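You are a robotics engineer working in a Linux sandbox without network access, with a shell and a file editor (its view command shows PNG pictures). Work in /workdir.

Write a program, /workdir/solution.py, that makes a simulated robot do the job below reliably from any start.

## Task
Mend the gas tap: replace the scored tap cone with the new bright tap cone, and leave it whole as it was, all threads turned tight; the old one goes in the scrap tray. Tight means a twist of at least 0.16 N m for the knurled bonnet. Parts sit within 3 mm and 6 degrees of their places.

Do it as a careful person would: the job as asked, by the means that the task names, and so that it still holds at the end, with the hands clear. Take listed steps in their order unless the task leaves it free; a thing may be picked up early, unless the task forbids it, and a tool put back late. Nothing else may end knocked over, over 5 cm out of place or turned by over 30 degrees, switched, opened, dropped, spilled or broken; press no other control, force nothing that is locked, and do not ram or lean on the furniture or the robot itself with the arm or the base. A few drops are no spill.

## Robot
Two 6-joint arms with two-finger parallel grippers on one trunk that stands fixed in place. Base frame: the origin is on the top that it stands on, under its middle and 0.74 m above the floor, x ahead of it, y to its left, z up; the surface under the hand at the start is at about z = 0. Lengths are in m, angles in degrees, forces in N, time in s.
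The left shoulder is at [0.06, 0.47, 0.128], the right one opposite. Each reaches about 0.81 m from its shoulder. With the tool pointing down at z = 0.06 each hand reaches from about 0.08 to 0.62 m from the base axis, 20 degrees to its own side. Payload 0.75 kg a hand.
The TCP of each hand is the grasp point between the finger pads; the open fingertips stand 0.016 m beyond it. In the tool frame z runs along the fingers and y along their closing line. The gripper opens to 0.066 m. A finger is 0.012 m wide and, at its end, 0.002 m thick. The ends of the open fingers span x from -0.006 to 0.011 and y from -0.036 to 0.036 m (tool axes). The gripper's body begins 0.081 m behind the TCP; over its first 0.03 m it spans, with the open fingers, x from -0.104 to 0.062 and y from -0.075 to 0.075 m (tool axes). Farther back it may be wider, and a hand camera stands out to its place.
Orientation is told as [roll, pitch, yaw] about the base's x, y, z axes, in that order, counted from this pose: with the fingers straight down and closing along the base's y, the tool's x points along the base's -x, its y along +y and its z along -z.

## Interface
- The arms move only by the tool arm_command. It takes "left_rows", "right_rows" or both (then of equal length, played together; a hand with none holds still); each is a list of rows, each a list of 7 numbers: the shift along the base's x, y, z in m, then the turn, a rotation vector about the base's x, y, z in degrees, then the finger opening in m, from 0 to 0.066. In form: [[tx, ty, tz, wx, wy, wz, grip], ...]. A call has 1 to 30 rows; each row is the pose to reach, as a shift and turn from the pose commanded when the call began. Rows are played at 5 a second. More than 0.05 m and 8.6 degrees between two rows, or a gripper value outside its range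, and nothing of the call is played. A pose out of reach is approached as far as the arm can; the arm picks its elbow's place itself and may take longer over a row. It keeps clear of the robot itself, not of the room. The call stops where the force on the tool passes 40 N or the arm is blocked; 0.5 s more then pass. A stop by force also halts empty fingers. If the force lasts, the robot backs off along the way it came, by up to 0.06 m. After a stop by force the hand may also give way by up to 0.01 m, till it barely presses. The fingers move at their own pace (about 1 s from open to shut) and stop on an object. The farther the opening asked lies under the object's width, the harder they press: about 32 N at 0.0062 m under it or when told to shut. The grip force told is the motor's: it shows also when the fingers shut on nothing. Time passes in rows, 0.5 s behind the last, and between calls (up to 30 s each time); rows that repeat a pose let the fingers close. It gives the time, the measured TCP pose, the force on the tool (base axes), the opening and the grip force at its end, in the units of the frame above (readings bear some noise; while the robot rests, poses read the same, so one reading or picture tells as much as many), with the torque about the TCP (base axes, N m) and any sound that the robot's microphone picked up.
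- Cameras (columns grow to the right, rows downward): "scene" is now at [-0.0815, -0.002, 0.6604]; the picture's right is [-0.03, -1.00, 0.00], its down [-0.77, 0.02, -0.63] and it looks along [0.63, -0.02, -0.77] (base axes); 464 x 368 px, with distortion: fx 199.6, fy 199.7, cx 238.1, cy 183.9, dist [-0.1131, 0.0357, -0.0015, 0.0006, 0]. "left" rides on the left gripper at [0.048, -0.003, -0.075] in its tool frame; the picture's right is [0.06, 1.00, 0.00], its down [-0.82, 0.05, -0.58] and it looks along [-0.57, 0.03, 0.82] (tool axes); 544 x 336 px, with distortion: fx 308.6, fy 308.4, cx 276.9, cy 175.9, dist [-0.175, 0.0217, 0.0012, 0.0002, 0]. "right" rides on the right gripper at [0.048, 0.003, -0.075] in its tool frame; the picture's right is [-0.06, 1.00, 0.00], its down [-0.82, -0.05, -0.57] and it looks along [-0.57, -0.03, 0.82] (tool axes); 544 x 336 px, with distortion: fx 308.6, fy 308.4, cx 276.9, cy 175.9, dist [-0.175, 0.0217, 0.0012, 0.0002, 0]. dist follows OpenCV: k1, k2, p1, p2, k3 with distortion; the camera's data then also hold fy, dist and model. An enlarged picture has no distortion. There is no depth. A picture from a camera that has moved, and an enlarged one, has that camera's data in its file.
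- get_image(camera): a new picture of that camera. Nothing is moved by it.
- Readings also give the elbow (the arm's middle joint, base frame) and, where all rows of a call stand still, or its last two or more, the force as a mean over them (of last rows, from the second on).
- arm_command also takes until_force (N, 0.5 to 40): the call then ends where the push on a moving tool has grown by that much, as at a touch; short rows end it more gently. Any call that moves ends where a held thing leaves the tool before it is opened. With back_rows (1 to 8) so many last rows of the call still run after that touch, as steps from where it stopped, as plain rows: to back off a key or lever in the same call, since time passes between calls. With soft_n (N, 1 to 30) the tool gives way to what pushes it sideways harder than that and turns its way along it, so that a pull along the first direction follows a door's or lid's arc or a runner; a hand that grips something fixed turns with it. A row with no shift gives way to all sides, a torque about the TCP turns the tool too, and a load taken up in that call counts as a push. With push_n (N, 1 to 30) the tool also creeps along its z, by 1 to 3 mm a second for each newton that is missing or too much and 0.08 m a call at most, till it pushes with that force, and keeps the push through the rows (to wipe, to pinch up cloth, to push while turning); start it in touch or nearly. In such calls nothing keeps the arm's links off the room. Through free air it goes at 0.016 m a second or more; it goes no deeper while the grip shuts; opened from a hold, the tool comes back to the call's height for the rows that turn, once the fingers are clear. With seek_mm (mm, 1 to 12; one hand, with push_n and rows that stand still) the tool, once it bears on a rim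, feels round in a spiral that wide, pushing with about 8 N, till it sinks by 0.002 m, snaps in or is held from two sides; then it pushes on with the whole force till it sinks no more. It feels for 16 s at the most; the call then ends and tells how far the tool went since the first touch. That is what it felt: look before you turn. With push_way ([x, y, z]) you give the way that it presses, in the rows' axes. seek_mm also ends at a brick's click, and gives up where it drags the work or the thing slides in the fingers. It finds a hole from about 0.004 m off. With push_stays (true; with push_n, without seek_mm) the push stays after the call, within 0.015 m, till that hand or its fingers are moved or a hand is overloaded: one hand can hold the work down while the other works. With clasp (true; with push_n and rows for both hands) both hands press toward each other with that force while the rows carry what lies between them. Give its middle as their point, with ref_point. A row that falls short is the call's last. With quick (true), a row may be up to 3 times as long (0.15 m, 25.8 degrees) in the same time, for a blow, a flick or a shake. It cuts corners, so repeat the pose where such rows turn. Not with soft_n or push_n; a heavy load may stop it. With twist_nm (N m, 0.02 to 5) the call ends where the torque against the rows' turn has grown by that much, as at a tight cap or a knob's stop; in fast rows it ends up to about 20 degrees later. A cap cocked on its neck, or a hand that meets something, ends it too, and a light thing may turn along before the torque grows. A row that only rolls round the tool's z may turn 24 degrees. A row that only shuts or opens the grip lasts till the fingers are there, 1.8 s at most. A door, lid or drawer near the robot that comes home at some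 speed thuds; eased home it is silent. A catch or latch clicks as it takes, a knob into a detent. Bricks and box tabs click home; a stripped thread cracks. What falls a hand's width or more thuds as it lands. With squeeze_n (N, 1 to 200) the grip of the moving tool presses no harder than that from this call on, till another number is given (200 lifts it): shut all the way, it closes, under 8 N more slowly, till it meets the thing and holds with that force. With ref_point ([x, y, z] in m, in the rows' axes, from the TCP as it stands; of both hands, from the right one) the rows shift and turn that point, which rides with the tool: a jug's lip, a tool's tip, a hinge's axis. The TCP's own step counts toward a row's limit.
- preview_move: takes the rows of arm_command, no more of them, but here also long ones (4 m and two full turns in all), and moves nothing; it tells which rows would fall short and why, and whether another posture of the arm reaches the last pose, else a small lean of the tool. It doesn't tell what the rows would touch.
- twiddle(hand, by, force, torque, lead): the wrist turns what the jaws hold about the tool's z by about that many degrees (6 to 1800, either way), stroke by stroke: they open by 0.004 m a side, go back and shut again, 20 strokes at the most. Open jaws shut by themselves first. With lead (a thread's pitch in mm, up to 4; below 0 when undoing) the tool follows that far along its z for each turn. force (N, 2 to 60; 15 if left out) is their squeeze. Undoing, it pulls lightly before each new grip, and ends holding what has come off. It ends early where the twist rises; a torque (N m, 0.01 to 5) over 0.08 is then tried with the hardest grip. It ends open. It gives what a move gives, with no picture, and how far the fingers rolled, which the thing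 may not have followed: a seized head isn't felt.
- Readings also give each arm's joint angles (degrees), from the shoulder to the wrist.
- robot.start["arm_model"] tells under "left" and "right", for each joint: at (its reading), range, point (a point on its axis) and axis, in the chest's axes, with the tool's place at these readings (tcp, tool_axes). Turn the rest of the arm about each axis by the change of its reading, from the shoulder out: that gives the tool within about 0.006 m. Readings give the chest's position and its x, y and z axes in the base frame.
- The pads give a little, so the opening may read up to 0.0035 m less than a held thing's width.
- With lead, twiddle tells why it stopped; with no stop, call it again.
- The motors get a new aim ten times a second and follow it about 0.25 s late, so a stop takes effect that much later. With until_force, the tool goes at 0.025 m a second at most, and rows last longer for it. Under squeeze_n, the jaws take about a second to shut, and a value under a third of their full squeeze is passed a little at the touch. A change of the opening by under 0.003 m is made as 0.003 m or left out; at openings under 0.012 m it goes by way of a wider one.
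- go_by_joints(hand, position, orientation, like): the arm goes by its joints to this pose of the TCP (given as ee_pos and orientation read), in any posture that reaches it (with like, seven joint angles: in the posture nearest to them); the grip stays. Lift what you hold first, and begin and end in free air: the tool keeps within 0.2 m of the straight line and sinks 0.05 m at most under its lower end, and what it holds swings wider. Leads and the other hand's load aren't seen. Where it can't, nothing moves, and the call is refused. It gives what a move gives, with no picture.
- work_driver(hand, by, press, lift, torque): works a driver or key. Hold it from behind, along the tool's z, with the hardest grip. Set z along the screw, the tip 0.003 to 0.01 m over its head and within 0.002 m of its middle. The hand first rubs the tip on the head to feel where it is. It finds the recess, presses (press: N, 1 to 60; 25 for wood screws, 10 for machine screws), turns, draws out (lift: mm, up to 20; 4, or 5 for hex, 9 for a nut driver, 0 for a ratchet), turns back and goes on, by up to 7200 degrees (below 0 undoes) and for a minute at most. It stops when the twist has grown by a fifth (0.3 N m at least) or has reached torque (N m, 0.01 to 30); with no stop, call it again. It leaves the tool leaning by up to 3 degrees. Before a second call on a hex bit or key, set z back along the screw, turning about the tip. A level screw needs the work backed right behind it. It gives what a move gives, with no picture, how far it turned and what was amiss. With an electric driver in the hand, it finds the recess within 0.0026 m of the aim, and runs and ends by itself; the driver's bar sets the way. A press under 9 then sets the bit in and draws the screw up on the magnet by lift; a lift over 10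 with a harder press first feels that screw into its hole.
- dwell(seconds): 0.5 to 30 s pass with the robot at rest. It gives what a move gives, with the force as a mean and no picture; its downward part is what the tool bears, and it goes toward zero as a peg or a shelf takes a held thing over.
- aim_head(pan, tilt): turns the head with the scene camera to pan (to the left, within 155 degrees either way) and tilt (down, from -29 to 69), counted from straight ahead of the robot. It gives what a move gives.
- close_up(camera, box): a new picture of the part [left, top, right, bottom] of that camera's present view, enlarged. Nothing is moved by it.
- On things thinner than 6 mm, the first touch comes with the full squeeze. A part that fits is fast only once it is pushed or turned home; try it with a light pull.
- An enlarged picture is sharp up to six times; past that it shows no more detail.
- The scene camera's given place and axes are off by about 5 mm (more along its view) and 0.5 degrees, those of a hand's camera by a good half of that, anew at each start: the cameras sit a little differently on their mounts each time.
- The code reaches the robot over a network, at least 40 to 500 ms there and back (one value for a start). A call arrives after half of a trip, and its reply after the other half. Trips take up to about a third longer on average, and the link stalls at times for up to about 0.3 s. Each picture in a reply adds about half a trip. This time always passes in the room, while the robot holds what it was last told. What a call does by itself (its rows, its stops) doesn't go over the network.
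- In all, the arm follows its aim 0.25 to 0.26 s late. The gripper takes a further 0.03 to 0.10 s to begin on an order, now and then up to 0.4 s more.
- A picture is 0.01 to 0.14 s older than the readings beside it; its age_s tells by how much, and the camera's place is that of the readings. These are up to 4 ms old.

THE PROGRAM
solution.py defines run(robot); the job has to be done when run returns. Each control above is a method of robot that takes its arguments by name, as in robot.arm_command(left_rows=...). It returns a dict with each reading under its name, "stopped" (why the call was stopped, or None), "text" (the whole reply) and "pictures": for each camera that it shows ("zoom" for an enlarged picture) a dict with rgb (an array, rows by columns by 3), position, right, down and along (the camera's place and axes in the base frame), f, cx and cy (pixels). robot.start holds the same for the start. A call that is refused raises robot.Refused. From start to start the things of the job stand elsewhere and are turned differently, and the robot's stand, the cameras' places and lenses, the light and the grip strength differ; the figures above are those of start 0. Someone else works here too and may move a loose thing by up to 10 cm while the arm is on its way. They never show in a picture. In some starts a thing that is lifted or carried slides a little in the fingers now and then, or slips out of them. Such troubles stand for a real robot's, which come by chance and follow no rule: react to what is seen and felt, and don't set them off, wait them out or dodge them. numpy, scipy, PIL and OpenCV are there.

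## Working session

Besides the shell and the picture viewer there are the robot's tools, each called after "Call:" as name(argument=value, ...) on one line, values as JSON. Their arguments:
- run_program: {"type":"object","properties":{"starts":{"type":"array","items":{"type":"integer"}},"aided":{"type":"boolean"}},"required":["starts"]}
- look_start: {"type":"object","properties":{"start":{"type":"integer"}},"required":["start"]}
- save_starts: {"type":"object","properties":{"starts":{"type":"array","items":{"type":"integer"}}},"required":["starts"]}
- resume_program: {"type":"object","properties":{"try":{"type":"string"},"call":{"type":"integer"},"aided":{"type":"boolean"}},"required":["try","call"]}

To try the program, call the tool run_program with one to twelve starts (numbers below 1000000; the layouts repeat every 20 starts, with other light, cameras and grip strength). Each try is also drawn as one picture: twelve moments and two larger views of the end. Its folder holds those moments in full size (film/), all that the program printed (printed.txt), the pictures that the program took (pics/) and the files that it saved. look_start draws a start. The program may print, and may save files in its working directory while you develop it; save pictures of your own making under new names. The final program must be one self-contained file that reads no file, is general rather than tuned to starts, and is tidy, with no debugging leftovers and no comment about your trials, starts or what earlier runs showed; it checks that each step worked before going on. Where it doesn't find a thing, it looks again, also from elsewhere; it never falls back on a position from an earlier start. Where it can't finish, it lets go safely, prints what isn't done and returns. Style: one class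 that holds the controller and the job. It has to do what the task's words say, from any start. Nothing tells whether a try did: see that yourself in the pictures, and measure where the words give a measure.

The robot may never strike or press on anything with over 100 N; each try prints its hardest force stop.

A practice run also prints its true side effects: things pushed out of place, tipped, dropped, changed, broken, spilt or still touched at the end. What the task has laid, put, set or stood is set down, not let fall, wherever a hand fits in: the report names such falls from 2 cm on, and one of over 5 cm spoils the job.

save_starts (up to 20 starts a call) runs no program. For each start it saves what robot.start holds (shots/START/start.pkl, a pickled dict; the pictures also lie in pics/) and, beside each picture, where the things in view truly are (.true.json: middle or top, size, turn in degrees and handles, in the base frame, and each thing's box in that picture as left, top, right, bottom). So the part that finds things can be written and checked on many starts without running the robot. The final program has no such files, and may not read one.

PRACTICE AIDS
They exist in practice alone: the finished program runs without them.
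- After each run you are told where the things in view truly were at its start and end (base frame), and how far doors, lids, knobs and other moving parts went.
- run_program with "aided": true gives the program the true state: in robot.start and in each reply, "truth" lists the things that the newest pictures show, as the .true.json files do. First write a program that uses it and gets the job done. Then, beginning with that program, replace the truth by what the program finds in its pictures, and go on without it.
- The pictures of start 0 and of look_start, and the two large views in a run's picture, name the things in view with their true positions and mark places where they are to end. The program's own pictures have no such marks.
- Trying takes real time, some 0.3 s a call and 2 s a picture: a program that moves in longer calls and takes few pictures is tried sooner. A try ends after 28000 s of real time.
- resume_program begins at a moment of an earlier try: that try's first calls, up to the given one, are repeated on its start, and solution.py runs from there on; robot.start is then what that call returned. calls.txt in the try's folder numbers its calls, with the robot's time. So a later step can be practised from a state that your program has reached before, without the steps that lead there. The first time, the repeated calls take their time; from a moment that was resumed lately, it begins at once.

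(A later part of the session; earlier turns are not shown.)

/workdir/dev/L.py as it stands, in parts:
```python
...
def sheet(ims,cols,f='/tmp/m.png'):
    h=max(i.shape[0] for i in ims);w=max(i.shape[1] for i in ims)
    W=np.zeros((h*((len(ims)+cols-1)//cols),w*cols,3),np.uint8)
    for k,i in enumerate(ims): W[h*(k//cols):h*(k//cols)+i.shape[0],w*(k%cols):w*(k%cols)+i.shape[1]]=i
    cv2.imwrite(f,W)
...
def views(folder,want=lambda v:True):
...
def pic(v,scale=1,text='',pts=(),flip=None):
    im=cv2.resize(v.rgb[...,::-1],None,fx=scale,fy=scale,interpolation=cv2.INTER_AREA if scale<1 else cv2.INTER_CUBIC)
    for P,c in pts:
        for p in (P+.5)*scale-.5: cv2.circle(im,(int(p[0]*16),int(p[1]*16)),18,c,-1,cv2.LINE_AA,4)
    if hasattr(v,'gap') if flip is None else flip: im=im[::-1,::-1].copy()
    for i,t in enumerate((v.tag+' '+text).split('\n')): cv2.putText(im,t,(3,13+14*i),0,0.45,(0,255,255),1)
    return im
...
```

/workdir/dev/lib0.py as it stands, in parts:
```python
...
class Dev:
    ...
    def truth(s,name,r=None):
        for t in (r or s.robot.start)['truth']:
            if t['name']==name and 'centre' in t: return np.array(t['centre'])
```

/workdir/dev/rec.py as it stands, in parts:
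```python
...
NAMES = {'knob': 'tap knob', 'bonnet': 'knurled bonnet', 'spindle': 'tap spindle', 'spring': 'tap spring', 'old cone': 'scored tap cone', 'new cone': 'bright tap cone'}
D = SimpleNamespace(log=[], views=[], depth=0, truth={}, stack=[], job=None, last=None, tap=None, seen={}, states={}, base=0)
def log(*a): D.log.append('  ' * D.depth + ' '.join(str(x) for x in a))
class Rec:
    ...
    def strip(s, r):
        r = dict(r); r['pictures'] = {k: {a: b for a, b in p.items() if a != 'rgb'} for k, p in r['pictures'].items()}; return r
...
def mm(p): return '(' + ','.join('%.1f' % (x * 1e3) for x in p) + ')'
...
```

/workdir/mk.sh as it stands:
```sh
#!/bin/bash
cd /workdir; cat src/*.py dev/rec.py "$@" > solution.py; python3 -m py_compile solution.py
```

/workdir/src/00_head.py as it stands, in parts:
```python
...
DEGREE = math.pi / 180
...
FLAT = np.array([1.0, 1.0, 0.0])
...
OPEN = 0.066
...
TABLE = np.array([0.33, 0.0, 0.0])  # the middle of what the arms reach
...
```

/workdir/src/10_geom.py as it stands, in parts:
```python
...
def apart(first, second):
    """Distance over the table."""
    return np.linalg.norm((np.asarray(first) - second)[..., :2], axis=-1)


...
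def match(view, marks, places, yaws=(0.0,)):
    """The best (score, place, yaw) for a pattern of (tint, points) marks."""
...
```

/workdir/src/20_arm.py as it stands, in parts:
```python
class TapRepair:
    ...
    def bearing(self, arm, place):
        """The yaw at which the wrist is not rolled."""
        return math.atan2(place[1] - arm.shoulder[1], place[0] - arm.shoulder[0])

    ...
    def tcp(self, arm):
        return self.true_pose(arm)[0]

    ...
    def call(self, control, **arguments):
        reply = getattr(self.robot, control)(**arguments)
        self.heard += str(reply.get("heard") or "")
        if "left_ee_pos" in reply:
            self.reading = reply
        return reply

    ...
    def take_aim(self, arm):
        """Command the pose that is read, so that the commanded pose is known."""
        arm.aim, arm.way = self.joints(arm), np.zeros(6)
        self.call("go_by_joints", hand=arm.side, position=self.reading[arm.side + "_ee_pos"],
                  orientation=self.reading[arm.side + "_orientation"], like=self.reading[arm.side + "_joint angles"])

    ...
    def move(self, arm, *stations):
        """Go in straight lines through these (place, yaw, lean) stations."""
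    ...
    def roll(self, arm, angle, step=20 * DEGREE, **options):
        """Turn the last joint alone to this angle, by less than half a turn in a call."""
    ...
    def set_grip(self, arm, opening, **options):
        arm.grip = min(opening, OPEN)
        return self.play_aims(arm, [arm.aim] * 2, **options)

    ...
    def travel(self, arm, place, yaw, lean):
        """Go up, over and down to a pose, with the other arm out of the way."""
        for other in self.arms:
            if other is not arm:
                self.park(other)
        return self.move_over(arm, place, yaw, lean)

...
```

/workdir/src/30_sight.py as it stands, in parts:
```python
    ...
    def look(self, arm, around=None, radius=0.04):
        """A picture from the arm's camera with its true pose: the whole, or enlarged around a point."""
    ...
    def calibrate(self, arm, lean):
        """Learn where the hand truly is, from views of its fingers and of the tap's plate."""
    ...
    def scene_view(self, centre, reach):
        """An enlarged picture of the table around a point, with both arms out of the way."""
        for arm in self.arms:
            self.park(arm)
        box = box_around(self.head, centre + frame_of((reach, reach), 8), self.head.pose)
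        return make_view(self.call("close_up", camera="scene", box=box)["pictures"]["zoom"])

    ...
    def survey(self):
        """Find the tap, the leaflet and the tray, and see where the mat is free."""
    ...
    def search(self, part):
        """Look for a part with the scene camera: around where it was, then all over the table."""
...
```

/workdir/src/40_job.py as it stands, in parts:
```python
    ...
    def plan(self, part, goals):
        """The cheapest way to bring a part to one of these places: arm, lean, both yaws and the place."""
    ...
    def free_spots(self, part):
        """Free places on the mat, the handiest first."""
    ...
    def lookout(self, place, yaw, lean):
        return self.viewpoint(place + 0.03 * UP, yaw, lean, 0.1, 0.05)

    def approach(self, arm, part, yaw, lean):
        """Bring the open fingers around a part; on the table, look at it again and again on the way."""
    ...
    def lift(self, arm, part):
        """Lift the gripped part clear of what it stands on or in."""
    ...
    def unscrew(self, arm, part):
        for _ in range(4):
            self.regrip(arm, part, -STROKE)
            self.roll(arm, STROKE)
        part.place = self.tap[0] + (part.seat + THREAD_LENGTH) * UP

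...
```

```bash
cd /workdir && cat > dev/tab.py <<'EOF'
import re,sys,glob
for f in sys.argv[1:]:
    print('==',f)
    row=''
    for l in open(f+'/log.txt'):
        s=l.strip()
        if s.startswith('transfer'):
            if row: print(row)
            row=re.sub(r'transfer\[(\d+)\]',r'\1',s).split(' t=')[0].ljust(30)
        m=re.match(r'(check_hold|measure)\[\d+\].*-> (\w+) \| truth-est \((.*?)\) tilt (\d+) yaw (.*)',s)
        if m: row+=' %s%s(%s)%s'%(m[1][0],'' if m[2]=='True' else '!',m[3],'' if int(m[4])<2 else 't'+m[4])
        m=re.match(r'lower\[\d+\].*-> (\S+)',s)
        if m:
            try: row+=' L%.1f'%(float(m[1])*1e3)
            except: pass
    print(row)
EOF
python3 dev/tab.py runs/029_start{1,2,3,4,11,13,7} | cut -c1-200
```

```text
== runs/029_start1
27 knob table -> True          m(0.7,-0.4,-0.1) m(0.5,-0.3,-0.2) c(1.7,-1.2,-0.1) c(1.4,-0.9,-1.3) L0.6 m(0.2,-0.6,-0.3)
77 bonnet table -> True        m(0.6,-0.4,-0.6) m(0.8,-0.6,-0.5) c(1.1,-1.1,0.1) c(1.8,-0.7,-0.4) L0.1 m(0.4,-1.1,-0.3)
171 spindle table -> True      m(0.7,-0.7,-0.3) m(0.8,-0.9,-0.3) c(0.8,-1.2,-0.3) c(1.3,-0.8,-0.3) L0.1 m(0.9,-0.7,0.3)
216 spring table -> True       m(-0.9,-0.7,0.5) m(-1.3,-1.2,0.6) c(1.1,-1.3,0.1) c(0.8,-2.7,-0.8) L0.1 m(0.4,-3.6,0.6)
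264 old cone tray -> True      m(0.7,-0.3,-0.5) m(0.8,-0.1,-0.4) c(1.4,-0.7,0.1) c(1.6,-0.1,-0.8) L-0.2 m(1.9,-0.5,-0.2)
314 new cone tap -> True       m(1.2,-0.5,-0.3) m(1.3,-0.7,-0.4) c(1.1,-0.4,-0.7) c(2.0,-0.6,0.4) L0.2 m(0.8,-0.6,-0.2)
358 spring tap -> True         m(-0.5,-3.5,0.6) m(0.1,-3.9,0.7) c(0.3,-3.9,1.1) c(-0.4,-2.2,1.6) L0.1 m(0.2,-0.6,0.1)
398 spindle tap -> True        m(0.9,-0.5,0.4) m(0.9,-0.8,0.6) c(1.4,-1.1,0.8) c(1.2,-0.4,0.4)t2 L-0.2 m(0.6,-0.0,0.0)
433 bonnet tap -> True         m(0.3,-0.7,-0.1) m(0.2,-0.7,-0.2) c(1.7,-1.1,0.7) c(1.8,-0.5,-0.0) L0.1 m(0.6,-0.4,0.4)
518 knob tap -> True           m(0.2,-0.6,-0.4) m(0.4,-0.5,-0.6) c(1.8,-1.6,-0.4) c(1.6,-0.7,0.2) L0.6 m(0.4,-0.3,0.2)
== runs/029_start2
27 knob table -> True          m(1.3,0.5,0.8) m(1.8,0.6,1.0) c(1.5,1.0,1.1) c(1.4,0.1,1.5) L-1.3 m(2.1,0.2,1.2)
75 bonnet table -> True        m(1.3,0.5,0.4) m(1.6,0.8,0.1) c(1.2,-0.6,0.8) c(2.2,1.1,0.7) L-0.7 m(2.0,1.0,-0.1)
167 spindle table -> True      m(1.3,0.7,0.6) m(1.3,0.7,0.8) c(1.3,-0.0,0.8) c(1.8,-0.9,1.5) L-0.5 m(2.0,0.2,0.8)
211 spring table -> False      m(0.4,-0.8,0.9) m(0.9,-1.8,0.9)
230 spring table -> True       m(0.9,-1.4,1.1) m(0.8,-1.8,1.1) c(0.5,-1.5,1.0) c(2.0,-2.5,0.9) L-1.0 m(2.2,-1.3,1.6)
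279 old cone tray -> True      m(1.2,0.8,-0.1) m(1.8,1.5,-0.4) c(2.2,1.4,-0.2) c(2.3,1.4,-0.3) L0.3 m(1.4,0.7,-0.8)
329 new cone tap -> True       m(1.3,1.6,-0.0) m(1.3,1.4,-0.4) c(1.0,0.9,-0.2) c(2.1,0.8,-0.7) L0.3 m(1.1,0.7,-0.3)
368 spring tap -> True         m(1.4,-1.3,0.6) m(1.8,-1.4,0.7) c(1.5,-1.8,0.0) c(1.4,-0.7,-0.3) L-0.1 m(0.3,-1.8,0.7)
405 spindle tap -> True        m(2.1,0.2,0.9) m(2.3,-0.1,1.2) c(2.5,-0.5,1.7) c(1.0,-0.2,0.7)t2 L-0.9 m(0.8,0.5,0.8)
438 bonnet tap -> True         m(1.8,1.0,0.6) m(2.2,1.3,0.1) c(1.4,0.8,0.9) c(2.0,1.1,0.9) L-0.2 m(1.4,0.7,-0.0)
523 knob tap -> True           m(2.1,0.3,1.3) m(2.4,0.5,1.5) c(1.9,-0.1,1.5) c(2.0,0.5,1.1) L-0.6 m(1.8,0.5,0.9)
== runs/029_start3
27 knob table -> True          m(0.2,0.0,0.2) m(0.5,-0.0,0.2) c(-0.1,-0.4,0.9) c(1.0,-0.6,0.5) L-1.1 m(1.5,0.7,0.3)
71 bonnet table -> True        m(0.6,0.3,-0.5) m(0.9,0.1,-0.5) c(0.0,-0.2,0.2) c(0.5,0.7,-0.0) L-0.2 m(1.2,-0.2,-0.7)
164 spindle table -> True      m(0.6,0.1,-0.2) m(1.0,0.2,-0.1) c(0.3,0.7,-0.3) c(1.0,1.0,-0.8) L0.5 m(0.8,0.8,-0.2)
210 spring table -> True       m(-0.9,-0.7,0.5) m(-0.6,-0.9,0.6) c(-0.8,-1.5,-0.0) c(0.9,-1.9,-0.4) L-0.6 m(1.1,-1.1,1.1)
256 old cone tray -> True      m(0.6,0.6,-0.2) m(0.8,0.8,-0.3) c(1.3,0.9,1.3) c(1.2,1.0,0.1) L0.3 m(1.3,0.0,-0.0)
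301 new cone tap -> True       m(0.9,0.8,-0.7) m(1.0,0.8,-0.8) c(0.0,0.9,-1.1) c(1.2,0.8,-0.7) L0.4 m(0.7,0.9,-0.9)
346 spring tap -> True         m(1.0,-1.1,0.4) m(1.3,-1.4,0.4) c(1.2,-2.0,-0.1) c(-1.0,-1.3,0.3)t2 L-1.3 m(-2.0,-1.6,1.5)
386 spindle tap -> True        m(1.2,1.1,0.3) m(1.0,0.6,0.1) c(0.6,0.0,0.5) c(-0.1,0.3,0.4) L-0.4 m(-0.0,0.1,-0.1)
422 bonnet tap -> True         m(1.4,0.0,-0.7) m(1.7,0.0,-0.9) c(0.8,1.1,-0.1) c(0.4,0.9,-1.2) L0.2 m(0.5,-0.2,1.1)
510 knob tap -> True           m(1.7,0.5,0.5) m(2.0,0.7,0.1) c(0.4,0.8,-0.1) c(0.1,0.2,0.1) L0.8 m(-0.1,0.6,0.3)
== runs/029_start4
27 knob table -> True          m(0.5,-0.4,-0.0) m(0.6,-0.2,-0.3) c(1.3,-0.9,-0.7) c(1.8,0.6,0.3) L-0.1 m(2.0,1.2,0.7)
73 bonnet table -> True        m(0.6,0.1,-0.7) m(0.5,0.2,-0.7) c(0.5,-0.9,0.4) c(2.4,2.0,0.8) L-1.2 m!(2.4,3.0,0.7)
166 spindle table -> True      m(0.9,-0.1,-0.4) m(1.0,0.0,-0.3) c(2.1,-0.4,-0.3) c(2.1,-0.2,1.0) L-1.1 m(0.1,-0.0,1.1)
211 spring table -> False      m(-0.5,0.1,0.7) m(0.1,-0.2,0.2)
226 spring table -> True       m(0.4,-0.9,0.1) m(-0.3,-1.2,0.7) c(0.7,-0.4,0.9) c(2.0,-0.2,0.7) L-0.7 m(1.8,1.1,0.5)
275 old cone tray -> True      m(0.9,-0.3,-0.2) m(1.1,-0.0,-0.3) c(1.2,0.2,1.0) c(3.6,0.4,0.1) L0.2 m(3.3,0.9,-0.6)
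321 new cone tap -> True       m(-1.2,0.0,-0.6) m(-0.8,0.1,-0.7) c(1.4,-0.2,-0.4) c(1.5,0.1,-0.2) L0.7 m(0.5,0.8,-0.7)
363 spring tap -> True         m(2.2,0.7,-0.0) m(1.9,1.0,-0.3) c(1.6,0.3,-0.3) c(1.4,-0.4,-0.8) L1.1 m(0.4,-0.2,-0.6)
398 spindle tap -> True        m(0.1,0.3,0.9) m(-0.0,0.1,1.4) c(1.6,-0.3,1.4) c(1.8,-0.9,0.2)t2 L-0.3 m(0.1,0.3,-0.2)
430 bonnet tap -> True         m(0.1,0.0,0.6) m(0.0,-0.1,0.4) c(1.3,-0.5,0.6) c(1.4,-0.8,-0.2) L1.2 m(0.6,-0.0,0.4)
518 knob tap -> True           m(1.9,1.3,0.7) m(2.0,1.2,0.5) c(1.6,1.4,0.7) c(1.1,-0.3,-1.0) L1.2 m(0.4,-0.2,0.1)
== runs/029_start11
27 knob table -> True          m(0.8,0.0,0.7) m(1.3,-0.1,0.7) c(1.7,0.6,0.8) c(1.5,0.1,0.8) L-0.9 m(0.7,-0.3,1.2)
76 bonnet table -> True        m(1.2,-0.0,-0.1) m(1.3,-0.2,0.1) c(2.3,1.1,0.4) c(2.6,-2.8,-2.2)t3 L2.4 m(1.6,-0.2,-0.2)
169 spindle table -> True      m(1.1,-0.5,0.0) m(1.2,-0.3,0.4) c(1.5,0.2,1.4) c(1.4,-0.6,0.1) L-0.6 m(0.7,-0.5,0.8)
215 spring table -> True       m(-0.2,0.2,0.8) m(-0.4,0.7,0.6) c(0.1,1.9,0.5) c(-1.4,0.6,0.9) L0.3 m(-1.2,1.0,0.2)
264 old cone tray -> True      m(1.1,0.3,-0.0) m(1.2,0.5,0.1) c(1.3,1.1,0.7) c(3.6,0.6,0.1) L0.1 m(2.3,-0.3,-0.5)
318 new cone tap -> True       m(0.3,-0.7,-0.2) m(0.5,-0.7,-0.1) c(1.3,-0.6,-0.5) c(1.4,0.1,-0.3) L0.3 m(1.6,0.3,-0.2)
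360 spring tap -> True         m(-1.8,0.9,0.5) m(-1.6,0.9,0.7) c(-0.4,1.1,0.6) c(-0.0,2.0,-0.4)t2 L-0.9 m(0.1,1.6,1.1)
398 spindle tap -> True        m(0.5,-0.7,0.6) m(0.8,-0.5,1.1) c(1.5,-0.8,1.2) c(0.9,0.6,0.3)t2 L-1.1 m(0.8,0.1,0.7)
433 bonnet tap -> True         m(1.4,-0.3,-0.2) m(2.1,-0.5,-0.1) c(2.1,-0.7,1.1) c(1.9,-0.0,-0.1) L7.2 m!(4.1,-0.5,21.3)
525 knob tap -> True           m(0.8,-0.1,1.3) m(1.1,0.1,0.9) c(1.7,-0.2,1.0) c(1.9,0.3,0.3) L0.2 m(0.4,-0.1,0.7)
== runs/029_start13
27 knob table -> True          m(1.4,0.8,0.7) m(1.8,0.9,0.6) c(1.4,1.0,1.2) c(3.0,-1.5,0.7) L-1.1 m(2.2,-3.1,0.9)
74 bonnet table -> True        m(1.5,0.7,0.2) m(1.7,0.9,0.0) c(0.4,1.3,1.4) c(3.9,2.8,0.2) L-0.8 m!(4.1,2.5,0.3)
166 spindle table -> True      m(1.5,0.8,0.6) m(1.1,0.8,0.9) c(1.1,0.6,1.3) c(2.1,-3.2,1.1) L-1.4 m(1.8,-4.1,0.9)
209 spring table -> True       m(-0.0,-0.2,0.7) m(0.0,-1.4,0.8) c(-0.8,-0.7,0.7) c(1.5,2.5,0.3) L-0.7 m(2.3,2.5,1.5)
255 old cone tray -> True      m(1.5,0.9,0.1) m(1.8,1.1,0.1) c(1.9,1.6,0.4) c(3.6,-0.3,-0.5) L-0.6 m(3.2,-0.6,0.5)
305 new cone tap -> True       m(1.0,-2.4,0.5) m(1.1,-2.4,0.4) c(1.3,-2.5,1.5) c(1.6,1.2,0.4) L-0.3 m(1.3,1.3,0.4)
346 spring tap -> True         m(2.9,2.8,0.6) m(3.3,3.1,1.1) c(3.4,2.8,1.0) c(1.1,0.8,1.3) L-0.8 m(1.2,-0.8,1.5)
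385 spindle tap -> True        m(1.8,-3.8,0.5) m(2.0,-4.0,1.1) c(1.8,-3.5,1.1) c(1.5,-0.2,0.8) L-1.6 m(1.2,0.2,1.6)
423 bonnet tap -> False        m!(-6.0,48.1,-0.5)
427 bonnet tap -> False       
429 bonnet tap -> False        m(3.1,-3.6,0.5) m(3.4,-3.4,0.4) c(2.8,-2.6,1.4)
455 bonnet tap ...             m(3.7,-2.2,0.4)t180 m(4.2,-1.9,0.4)t180 c(3.0,-2.5,0.8)t180 c(2.0,1.8,-1.3)t176 L64.8
== runs/029_start7
27 knob table -> True          m(0.4,0.4,-0.2) m(0.7,0.2,0.0) c(-0.2,0.4,0.5) c(0.3,1.8,-0.7) L-0.6 m(0.4,0.5,0.6)
77 bonnet table -> True        m(0.5,0.1,-0.2) m(0.5,0.2,-0.5) c(0.4,0.3,1.4) c(1.1,0.9,0.5) L-1.0 m(0.9,0.8,0.3)
170 spindle table -> True      m(0.3,0.1,-0.3) m(0.6,-0.3,-0.2) c(0.0,0.3,-0.2) c(2.3,0.6,-1.0) L0.3 m(2.2,-0.1,-0.3)
216 spring table -> True       m(-0.9,0.6,0.7) m(-0.2,0.2,0.6) c(1.0,0.3,0.5) c(1.4,1.2,0.4) L-0.6 m(0.3,1.1,0.7)
263 old cone tray -> True      m(0.4,-0.1,-0.4) m(-0.1,0.3,-0.4) c(0.7,0.7,-0.1) c(0.3,1.0,0.2) L-0.3 m(-0.1,1.4,0.1)
312 new cone tap -> True       m(1.6,0.3,-0.3) m(1.3,0.3,-0.2) c(1.9,-0.0,0.3) c(1.3,-0.2,-0.3) L0.4 m(0.2,-0.5,-1.1)
350 spring tap -> False        m!(47.7,80.7,0.5)
354 spring tap -> False       
356 spring tap -> True         m(1.7,0.4,0.3) m(1.4,0.7,-0.2) c(0.9,-0.2,-0.4) c(0.3,1.1,-0.6) L0.3 m(-0.5,2.4,0.1)
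394 spindle tap -> True        m(2.4,-0.2,-0.4) m(2.3,-0.1,-0.5) c(2.4,0.2,-0.5) c(0.7,0.0,-0.2)t2 L0.3 m(0.1,0.2,-0.2)
431 bonnet tap -> True         m(0.8,0.6,0.5) m(1.0,0.7,0.1) c(1.0,0.6,1.3) c(0.8,0.6,-1.0) L0.6 m(0.4,0.3,0.5)
517 knob tap -> True           m(0.0,0.2,0.6) m(0.5,0.3,0.5) c(1.1,0.5,1.3) c(0.5,-0.3,-1.1) L0.8 m(0.4,0.4,0.1)
```

```bash
cd /workdir && cat > /tmp/v.py <<'EOF'
import sys; sys.path.insert(0,'dev')
from L import *
V=views('runs/029_start2',lambda v:hasattr(v,'gap') and v.cam=='zoom' and hasattr(v,'part') and v.part.name in sys.argv[1:])
ims=[pic(v,0.6,v.part.name+' '+v.stack[-1]) for v in V]
print(len(ims),V[0].rgb.shape)
sheet(ims[:16],4)
EOF
python3 /tmp/v.py spring
```

```text
12 (333, 544, 3)
```

View /tmp/m.png

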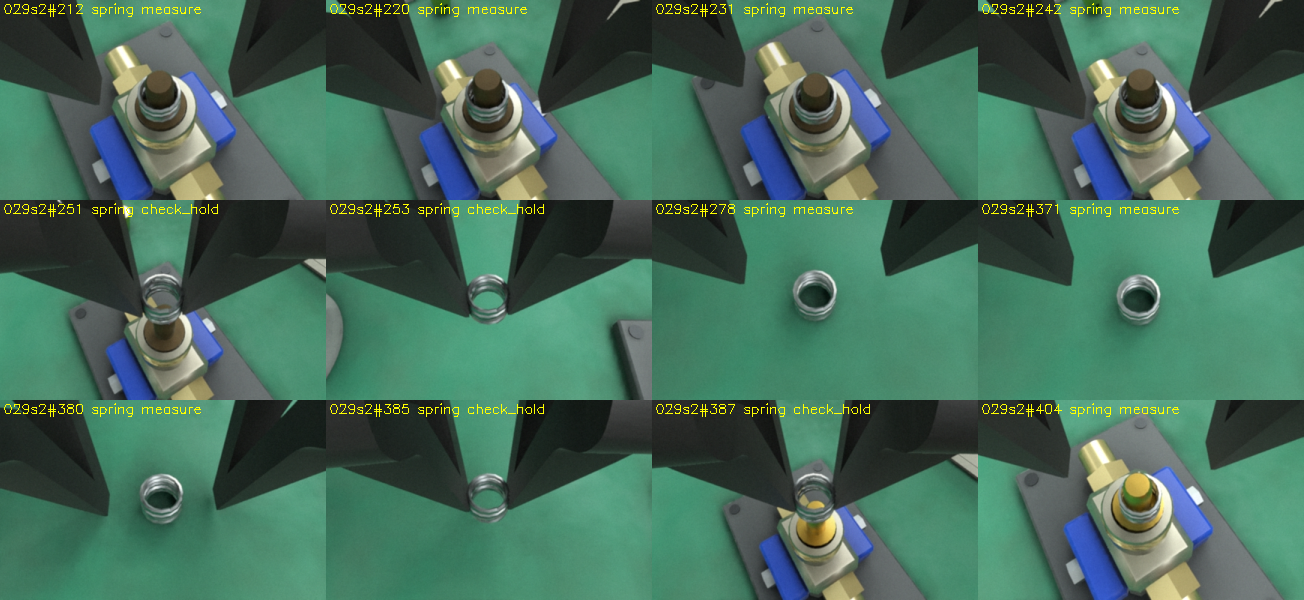

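```bash
cd /workdir && cat > dev/x4.py <<'EOF'
def true_centre(job, name):
    t = D.truth.get(NAMES[name])
    return None if t is None else np.array(t['centre']) - D.tap + job.tap[0]
def experiment(job):
    for arm in job.arms: job.take_aim(arm)
    job.survey(); job.search(job.parts['new cone']); job.calibrate(job.main, 0.0)
    for name in ('knob', 'bonnet', 'spindle', 'spring', 'old cone'):
        part = job.parts[name]; plan = job.plan(part, job.free_spots(part)); arm = plan.arm
        if not arm.calibrated: job.calibrate(arm, plan.lean)
        job.approach(arm, part, plan.yaw, plan.lean)
        if name == 'bonnet': job.unscrew(arm, part)
        job.set_grip(arm, 0, squeeze_n=200); job.lift(arm, part)
        if name == 'bonnet': job.roll(arm, 0.0)
        here = job.tcp(arm); goal = here + 0.8 * (plan.goal - here) * FLAT
        job.move(arm, (goal, arm.yaw, arm.lean))
        arm.held = None; part.at = 'table'; job.set_grip(arm, OPEN); job.call('dwell', seconds=4)
        D.stack.append(('drop', [part]))
        job.scene_view(TABLE, 0.4); c = true_centre(job, name)
        log('DROP', name, 'from', mm(goal), 'to', c is not None and mm(c), D.truth.get(NAMES[name]))
        if c is not None:
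            part.place = c * FLAT; job.scene_view(part.place, 0.16)
            a = min(job.arms, key=lambda a: apart(a.shoulder, c) + (0 if a.calibrated else 0.15))
            if not a.calibrated: job.calibrate(a, 0.2)
            if apart(a.shoulder, c) < 0.58:
                for tw in (0, 70, -70):
                    yaw = job.bearing(a, c) + tw * DEGREE
                    job.travel(a, job.lookout(part.place, yaw, 0.0), yaw, 0.0); job.look(a); job.look(a, c, 0.05)
        else: part.place = None
        D.stack.pop()
EOF
./mk.sh dev/x4.py
```

```text
(no output)
```

Call:
run_program(starts=[21,22,24,26,27,28,31,35], aided=true)

```text
start 21: the program ran to its end; ended at 319 s after 254 calls; force stops 0; side effects: tap cone worn was dropped, not set down; picture: runs/030_start21/film.png
truly, at the start (base frame, m): bright tap cone middle [0.51, -0.07, 0.024], turned -59.0 degrees; tap spindle middle [0.38, -0.1, 0.106], turned -90.0 degrees; knurled bonnet middle [0.38, -0.1, 0.079], turned -90.0 degrees; tap knob middle [0.38, -0.1, 0.127], turned -90.0 degrees; scrap tray top [0.401, -0.329, 0.006], turned -80.0 degrees; scrap tray middle [0.401, -0.329, 0.018], turned -80.0 degrees; leaflet middle [0.663, -0.11, 0.133], turned -87.0 degrees
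truly, at the end (base frame, m): bright tap cone middle [0.51, -0.07, 0.024], turned -59.0 degrees; tap spring middle [0.227, -0.109, 0.007], turned -94.0 degrees; tap spindle middle [0.275, -0.159, 0.023], turned -80.0 degrees; knurled bonnet middle [0.284, -0.069, 0.019], turned 28.0 degrees; tap knob middle [0.134, -0.015, 0.011], turned 149.0 degrees; scored tap cone middle [0.269, -0.203, 0.01], turned -142.0 degrees; scrap tray top [0.401, -0.329, 0.006], turned -80.0 degrees; scrap tray middle [0.401, -0.329, 0.018], turned -80.0 degrees; leaflet middle [0.663, -0.11, 0.133], turned -87.0 degrees
done 318.4

start 22: the program ran to its end; ended at 311 s after 255 calls; force stops 0; side effects: none; picture: runs/030_start22/film.png
truly, at the start (base frame, m): bright tap cone middle [0.312, 0.092, 0.024], turned 94.0 degrees; knurled bonnet middle [0.28, -0.05, 0.079], turned -90.0 degrees; tap knob middle [0.28, -0.05, 0.127], turned -90.0 degrees; scrap tray top [0.317, -0.316, 0.006], turned -85.0 degrees; leaflet middle [0.536, -0.022, 0.133], turned -82.0 degrees; scrap tray middle [0.317, -0.316, 0.018], turned -85.0 degrees
truly, at the end (base frame, m): bright tap cone middle [0.312, 0.092, 0.024], turned 94.0 degrees; tap spring middle [0.213, -0.219, 0.007], turned -100.0 degrees; tap spindle middle [0.072, -0.139, 0.023], turned -93.0 degrees; knurled bonnet middle [0.182, -0.157, 0.02], turned -18.0 degrees; tap knob middle [0.185, -0.035, 0.018], turned 146.0 degrees; scored tap cone middle [0.328, -0.156, 0.01], turned -117.0 degrees; scrap tray top [0.317, -0.316, 0.006], turned -85.0 degrees; scrap tray middle [0.317, -0.316, 0.018], turned -85.0 degrees; leaflet middle [0.536, -0.022, 0.133], turned -82.0 degrees
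done 310.7

start 24: the program ran to its end; ended at 321 s after 247 calls; force stops 0; side effects: tap cone worn was dropped, not set down; picture: runs/030_start24/film.png
truly, at the start (base frame, m): bright tap cone middle [0.366, 0.054, 0.024], turned 105.0 degrees; knurled bonnet middle [0.38, -0.05, 0.079], turned -90.0 degrees; tap knob middle [0.38, -0.05, 0.127], turned -90.0 degrees; scrap tray top [0.392, -0.272, 0.006], turned -106.0 degrees; scrap tray middle [0.392, -0.272, 0.018], turned -106.0 degrees; leaflet middle [0.631, -0.125, 0.133], turned -102.0 degrees
truly, at the end (base frame, m): bright tap cone middle [0.366, 0.054, 0.024], turned 105.0 degrees; tap spring middle [0.229, -0.12, 0.008], turned -63.0 degrees; tap spindle middle [0.194, 0.031, 0.023], turned -62.0 degrees; knurled bonnet middle [0.263, -0.074, 0.019], turned -58.0 degrees; tap knob middle [0.33, -0.171, 0.018], turned -130.0 degrees; scored tap cone middle [0.222, -0.21, 0.01], turned -86.0 degrees; scrap tray top [0.392, -0.272, 0.006], turned -106.0 degrees; scrap tray middle [0.392, -0.272, 0.018], turned -106.0 degrees
done 320.6

start 26: the program ran to its end; ended at 381 s after 250 calls; force stops 0; side effects: none; picture: runs/030_start26/film.png
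truly, at the start (base frame, m): bright tap cone middle [0.386, 0.105, 0.024], turned 70.0 degrees; knurled bonnet middle [0.28, 0.05, 0.079], turned -90.0 degrees; tap knob middle [0.28, 0.05, 0.127], turned -90.0 degrees; scrap tray top [0.15, -0.174, 0.006], turned -99.0 degrees; leaflet middle [0.547, -0.077, 0.133], turned -96.0 degrees; scrap tray middle [0.15, -0.174, 0.018], turned -99.0 degrees
truly, at the end (base frame, m): bright tap cone middle [0.386, 0.105, 0.024], turned 70.0 degrees; tap spring middle [0.147, 0.184, 0.007], turned -78.0 degrees; tap spindle middle [0.073, 0.122, 0.009], turned -57.0 degrees; knurled bonnet middle [0.215, 0.177, 0.019], turned -51.0 degrees; tap knob middle [0.185, 0.119, 0.011], turned -90.0 degrees; scored tap cone middle [0.369, 0.263, 0.01], turned -81.0 degrees; scrap tray top [0.15, -0.174, 0.006], turned -99.0 degrees; scrap tray middle [0.15, -0.174, 0.018], turned -99.0 degrees; leaflet middle [0.547, -0.077, 0.133], turned -96.0 degrees
done 379.8

start 27: the program ran to its end; ended at 361 s after 251 calls; force stops 0; side effects: none; picture: runs/030_start27/film.png
truly, at the start (base frame, m): bright tap cone middle [0.237, 0.211, 0.024], turned 154.0 degrees; knurled bonnet middle [0.33, 0.1, 0.079], turned -90.0 degrees; tap knob middle [0.33, 0.1, 0.127], turned -90.0 degrees; scrap tray top [0.2, -0.01, 0.006], turned -74.0 degrees; leaflet middle [0.542, 0.187, 0.133], turned -106.0 degrees; scrap tray middle [0.2, -0.01, 0.018], turned -74.0 degrees
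truly, at the end (base frame, m): bright tap cone middle [0.237, 0.211, 0.024], turned 155.0 degrees; tap spring middle [0.108, 0.149, 0.008], turned -31.0 degrees; tap spindle middle [0.211, 0.159, 0.008], turned 106.0 degrees; knurled bonnet middle [0.205, 0.107, 0.02], turned -170.0 degrees; tap knob middle [0.225, 0.141, 0.018], turned -47.0 degrees; scored tap cone middle [0.341, 0.375, 0.01], turned -8.0 degrees; scrap tray top [0.203, -0.025, 0.006], turned -73.0 degrees; leaflet middle [0.542, 0.187, 0.133], turned -106.0 degrees; scrap tray middle [0.203, -0.025, 0.018], turned -73.0 degrees
done 359.8

start 28: the program ran to its end; ended at 307 s after 249 calls; force stops 0; side effects: none; picture: runs/030_start28/film.png
truly, at the start (base frame, m): bright tap cone middle [0.444, 0.187, 0.024], turned 90.0 degrees; knurled bonnet middle [0.38, 0.05, 0.079], turned -90.0 degrees; tap knob middle [0.38, 0.05, 0.127], turned -90.0 degrees; scrap tray top [0.246, -0.146, 0.006], turned -117.0 degrees; scrap tray middle [0.246, -0.146, 0.018], turned -117.0 degrees; leaflet middle [0.632, 0.149, 0.133], turned -90.0 degrees
truly, at the end (base frame, m): tap spring middle [0.307, 0.134, 0.008], turned -75.0 degrees; tap spindle middle [0.17, 0.016, 0.009], turned 106.0 degrees; knurled bonnet middle [0.258, 0.017, 0.019], turned -65.0 degrees; tap knob middle [0.246, 0.175, 0.018], turned 100.0 degrees; scored tap cone middle [0.229, 0.13, 0.01], turned -45.0 degrees; scrap tray top [0.246, -0.146, 0.006], turned -117.0 degrees; scrap tray middle [0.246, -0.146, 0.018], turned -117.0 degrees; leaflet middle [0.632, 0.149, 0.133], turned -90.0 degrees
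done 306.8

start 31: the program ran to its end; ended at 324 s after 251 calls; force stops 0; side effects: none; picture: runs/030_start31/film.png
truly, at the start (base frame, m): bright tap cone middle [0.3, 0.213, 0.024], turned -4.0 degrees; knurled bonnet middle [0.33, 0.1, 0.079], turned -90.0 degrees; tap knob middle [0.33, 0.1, 0.127], turned -90.0 degrees; scrap tray top [0.191, -0.118, 0.006], turned -102.0 degrees; scrap tray middle [0.191, -0.118, 0.018], turned -102.0 degrees; leaflet middle [0.57, 0.077, 0.133], turned -77.0 degrees
truly, at the end (base frame, m): bright tap cone middle [0.3, 0.213, 0.024], turned -4.0 degrees; tap spring middle [0.251, 0.13, 0.007], turned -18.0 degrees; tap spindle middle [0.185, -0.006, 0.009], turned 7.0 degrees; knurled bonnet middle [0.085, 0.071, 0.02], turned -103.0 degrees; tap knob middle [0.145, 0.184, 0.011], turned -178.0 degrees; scored tap cone middle [0.248, 0.207, 0.01], turned -149.0 degrees; scrap tray top [0.191, -0.118, 0.006], turned -102.0 degrees; leaflet middle [0.57, 0.077, 0.133], turned -77.0 degrees; scrap tray middle [0.191, -0.118, 0.018], turned -102.0 degrees
done 323.6

start 35: the program ran to its end; ended at 344 s after 247 calls; force stops 0; side effects: tap cone worn was dropped, not set down; picture: runs/030_start35/film.png
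truly, at the start (base frame, m): bright tap cone middle [0.371, 0.213, 0.024], turned -53.0 degrees; knurled bonnet middle [0.33, -0.05, 0.079], turned -90.0 degrees; tap knob middle [0.33, -0.05, 0.127], turned -90.0 degrees; scrap tray top [0.203, -0.16, 0.006], turned -73.0 degrees; scrap tray middle [0.203, -0.16, 0.018], turned -73.0 degrees; leaflet middle [0.565, 0.013, 0.133], turned -73.0 degrees
truly, at the end (base frame, m): bright tap cone middle [0.371, 0.213, 0.024], turned -53.0 degrees; tap spring middle [0.354, -0.214, 0.007], turned -117.0 degrees; tap spindle middle [0.442, -0.219, 0.009], turned -110.0 degrees; knurled bonnet middle [0.207, -0.024, 0.019], turned -57.0 degrees; tap knob middle [0.315, -0.149, 0.018], turned 177.0 degrees; scored tap cone middle [0.33, -0.221, 0.01], turned -41.0 degrees; scrap tray top [0.201, -0.16, 0.006], turned -73.0 degrees; scrap tray middle [0.201, -0.16, 0.018], turned -73.0 degrees; leaflet middle [0.565, 0.013, 0.133], turned -73.0 degrees
done 343.8
```

```bash
cd /workdir && grep -h DROP runs/030_*/log.txt | sed "s/'name': //; s/'box.*//; s/'centre': \[[^]]*\], //" | sort -k2,2 | cut -c1-220; cat > /tmp/v.py <<'EOF'
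import sys; sys.path.insert(0,'dev')
from L import *
ims=[]
for f in sorted(glob.glob('runs/030_*')):
    V=views(f,lambda v:hasattr(v,'gap') and v.cam=='zoom' and v.stack[-1:]==['drop'] and v.part.name==sys.argv[1])
    for v in V:
        t=v.truth.get(NAMES[v.part.name],{})
        ims.append(pic(v,0.6,'t%s y%s'%(t.get('tilt'),t.get('yaw'))))
ims=[i[:, max(0,i.shape[1]//2-110):i.shape[1]//2+110] for i in ims]
sheet(ims,6)
EOF
python3 /tmp/v.py bonnet
```

```text
DROP bonnet from (161.3,141.5,165.9) to (202.6,115.3,20.0) {'knurled bonnet', 'size': [0.04, 0.04, 0.039], 'yaw': -170.0, 'tilt': 90, 'foot_top_z': [-0.008, 0.048]}
DROP bonnet from (201.1,-138.0,160.5) to (186.7,-157.9,20.0) {'knurled bonnet', 'size': [0.04, 0.04, 0.039], 'yaw': -18.0, 'tilt': 90, 'foot_top_z': [-0.002, 0.042]}
DROP bonnet from (206.8,184.8,168.2) to (209.6,172.1,19.0) {'knurled bonnet', 'size': [0.04, 0.04, 0.039], 'yaw': -51.0, 'tilt': 0, 'foot_top_z': [0.0, 0.039]}
DROP bonnet from (218.8,-10.6,168.1) to (209.7,-27.3,19.0) {'knurled bonnet', 'size': [0.04, 0.04, 0.039], 'yaw': -57.0, 'tilt': 0, 'foot_top_z': [0.0, 0.039]}
DROP bonnet from (226.0,35.3,161.1) to (86.5,67.3,20.0) {'knurled bonnet', 'size': [0.04, 0.04, 0.039], 'yaw': -103.0, 'tilt': 90, 'foot_top_z': [-0.008, 0.048]}
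DROP bonnet from (249.2,17.9,163.5) to (243.6,18.6,19.0) {'knurled bonnet', 'size': [0.04, 0.04, 0.039], 'yaw': -65.0, 'tilt': 0, 'foot_top_z': [0.0, 0.039]}
DROP bonnet from (259.6,-82.9,162.4) to (259.4,-79.2,19.0) {'knurled bonnet', 'size': [0.04, 0.04, 0.039], 'yaw': -58.0, 'tilt': 0, 'foot_top_z': [0.0, 0.039]}
DROP bonnet from (276.2,-165.1,162.5) to (285.1,-74.5,19.0) {'knurled bonnet', 'size': [0.04, 0.04, 0.039], 'yaw': 28.0, 'tilt': 180, 'foot_top_z': [0.0, 0.039]}
DROP knob from (175.2,112.6,156.9) to (179.6,114.1,11.0) {'tap knob', 'size': [0.036, 0.036, 0.022], 'yaw': -90.0, 'tilt': 0, 'foot_top_z': [0.0, 0.022]}
DROP knob from (201.3,-138.0,156.3) to (189.7,-35.9,18.0) {'tap knob', 'size': [0.036, 0.036, 0.022], 'yaw': 146.0, 'tilt': 85, 'foot_top_z': [-0.007, 0.042]}
DROP knob from (201.4,125.0,157.7) to (220.6,148.3,18.0) {'tap knob', 'size': [0.036, 0.036, 0.022], 'yaw': -51.0, 'tilt': 90, 'foot_top_z': [-0.007, 0.043]}
DROP knob from (226.1,154.7,156.3) to (146.5,180.3,11.0) {'tap knob', 'size': [0.036, 0.036, 0.022], 'yaw': -178.0, 'tilt': 180, 'foot_top_z': [0.0, 0.022]}
DROP knob from (249.3,82.0,157.3) to (231.6,176.6,18.0) {'tap knob', 'size': [0.036, 0.036, 0.022], 'yaw': 100.0, 'tilt': 85, 'foot_top_z': [-0.007, 0.042]}
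DROP knob from (276.4,-164.8,155.4) to (135.1,-20.5,11.0) {'tap knob', 'size': [0.036, 0.036, 0.022], 'yaw': 149.0, 'tilt': 180, 'foot_top_z': [0.0, 0.022]}
DROP knob from (283.1,-130.8,155.8) to (326.4,-176.2,18.0) {'tap knob', 'size': [0.036, 0.036, 0.022], 'yaw': -130.0, 'tilt': 85, 'foot_top_z': [-0.007, 0.042]}
DROP knob from (362.6,-170.6,158.3) to (317.7,-152.3,18.0) {'tap knob', 'size': [0.036, 0.036, 0.022], 'yaw': 177.0, 'tilt': 85, 'foot_top_z': [-0.007, 0.042]}
DROP old cone from (193.2,106.1,125.5) to (214.6,131.6,10.0) {'scored tap cone', 'size': [0.022, 0.022, 0.048], 'yaw': -45.0, 'tilt': 83, 'foot_top_z': [-0.008, 0.028]}
DROP old cone from (234.6,226.6,123.6) to (249.5,203.3,10.0) {'scored tap cone', 'size': [0.022, 0.022, 0.048], 'yaw': -149.0, 'tilt': 84, 'foot_top_z': [-0.007, 0.028]}
DROP old cone from (267.3,-195.0,121.2) to (218.4,-215.2,10.0) {'scored tap cone', 'size': [0.022, 0.022, 0.048], 'yaw': -86.0, 'tilt': 84, 'foot_top_z': [-0.007, 0.027]}
DROP old cone from (292.2,-236.8,122.8) to (270.1,-208.5,10.0) {'scored tap cone', 'size': [0.022, 0.022, 0.048], 'yaw': -142.0, 'tilt': 84, 'foot_top_z': [-0.007, 0.027]}
DROP old cone from (298.8,-250.6,126.5) to (332.7,-224.3,10.0) {'scored tap cone', 'size': [0.022, 0.022, 0.048], 'yaw': -41.0, 'tilt': 84, 'foot_top_z': [-0.005, 0.026]}
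DROP old cone from (305.1,-153.9,125.5) to (332.7,-156.9,10.0) {'scored tap cone', 'size': [0.022, 0.022, 0.048], 'yaw': -117.0, 'tilt': 84, 'foot_top_z': [-0.007, 0.027]}
DROP old cone from (329.5,341.7,123.3) to (338.6,383.3,10.0) {'scored tap cone', 'size': [0.022, 0.022, 0.048], 'yaw': -8.0, 'tilt': 83, 'foot_top_z': [-0.007, 0.028]}
DROP old cone from (335.1,249.0,123.6) to (363.6,258.1,10.0) {'scored tap cone', 'size': [0.022, 0.022, 0.048], 'yaw': -81.0, 'tilt': 84, 'foot_top_z': [-0.007, 0.027]}
DROP spindle from (129.3,-161.6,138.6) to (76.7,-139.9,23.0) {'tap spindle', 'size': [0.022, 0.022, 0.046], 'yaw': -93.0, 'tilt': 0, 'foot_top_z': [0.0, 0.046]}
DROP spindle from (143.0,160.6,134.9) to (67.6,117.1,9.0) {'tap spindle', 'size': [0.022, 0.022, 0.046], 'yaw': -57.0, 'tilt': 102, 'foot_top_z': [-0.011, 0.028]}
DROP spindle from (169.7,173.1,135.9) to (208.6,167.3,8.0) {'tap spindle', 'size': [0.022, 0.022, 0.046], 'yaw': 106.0, 'tilt': 102, 'foot_top_z': [-0.01, 0.027]}
DROP spindle from (209.2,82.0,136.9) to (155.6,17.6,9.0) {'tap spindle', 'size': [0.022, 0.022, 0.046], 'yaw': 106.0, 'tilt': 102, 'foot_top_z': [-0.01, 0.027]}
DROP spindle from (226.2,34.9,134.1) to (186.5,-9.7,9.0) {'tap spindle', 'size': [0.022, 0.022, 0.046], 'yaw': 7.0, 'tilt': 102, 'foot_top_z': [-0.009, 0.026]}
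DROP spindle from (227.6,-11.3,135.9) to (190.4,25.8,23.0) {'tap spindle', 'size': [0.022, 0.022, 0.046], 'yaw': -62.0, 'tilt': 0, 'foot_top_z': [0.0, 0.046]}
DROP spindle from (276.4,-164.9,140.5) to (276.1,-164.5,23.0) {'tap spindle', 'size': [0.022, 0.022, 0.046], 'yaw': -80.0, 'tilt': 0, 'foot_top_z': [0.0, 0.046]}
DROP spindle from (371.0,-194.3,136.7) to (444.7,-222.3,9.0) {'tap spindle', 'size': [0.022, 0.022, 0.046], 'yaw': -110.0, 'tilt': 102, 'foot_top_z': [-0.008, 0.025]}
DROP spring from (143.0,176.6,116.5) to (141.6,179.1,7.0) {'tap spring', 'size': [0.018, 0.018, 0.013], 'yaw': -78.0, 'tilt': 0, 'foot_top_z': [0.0, 0.013]}
DROP spring from (154.1,172.7,117.0) to (105.6,157.3,8.0) {'tap spring', 'size': [0.018, 0.018, 0.013], 'yaw': -31.0, 'tilt': 90, 'foot_top_z': [-0.003, 0.02]}
DROP spring from (193.4,105.8,115.8) to (292.6,135.6,8.0) {'tap spring', 'size': [0.018, 0.018, 0.013], 'yaw': -75.0, 'tilt': 90, 'foot_top_z': [-0.003, 0.02]}
DROP spring from (210.7,90.7,121.0) to (252.5,126.3,7.0) {'tap spring', 'size': [0.018, 0.018, 0.013], 'yaw': -18.0, 'tilt': 180, 'foot_top_z': [0.0, 0.013]}
DROP spring from (217.0,-217.6,118.7) to (217.7,-219.9,7.0) {'tap spring', 'size': [0.018, 0.018, 0.013], 'yaw': -100.0, 'tilt': 0, 'foot_top_z': [0.0, 0.013]}
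DROP spring from (228.4,-108.6,118.0) to (228.1,-114.5,7.0) {'tap spring', 'size': [0.018, 0.018, 0.013], 'yaw': -94.0, 'tilt': 0, 'foot_top_z': [0.0, 0.013]}
DROP spring from (251.5,-154.7,118.7) to (225.4,-125.2,8.0) {'tap spring', 'size': [0.018, 0.018, 0.013], 'yaw': -63.0, 'tilt': 90, 'foot_top_z': [-0.003, 0.02]}
DROP spring from (346.7,-218.1,119.7) to (348.7,-218.3,7.0) {'tap spring', 'size': [0.018, 0.018, 0.013], 'yaw': -111.0, 'tilt': 0, 'foot_top_z': [0.0, 0.013]}
```

View /tmp/m.png

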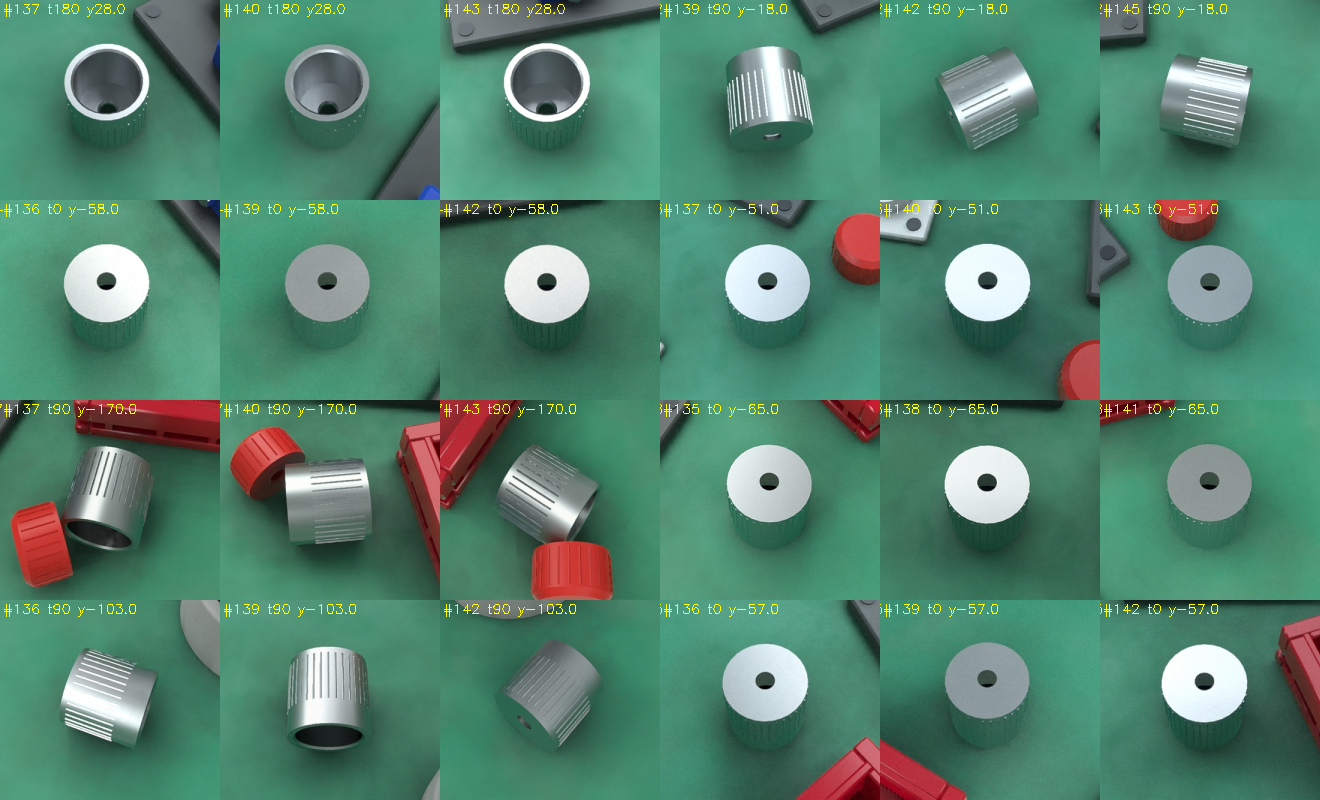

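```bash
cd /workdir && python3 /tmp/v.py knob && cp /tmp/m.png /tmp/m1.png; python3 /tmp/v.py spindle && cp /tmp/m.png /tmp/m2.png; python3 /tmp/v.py spring && cp /tmp/m.png /tmp/m3.png; python3 /tmp/v.py "old cone"
```

```text
(no output)
```

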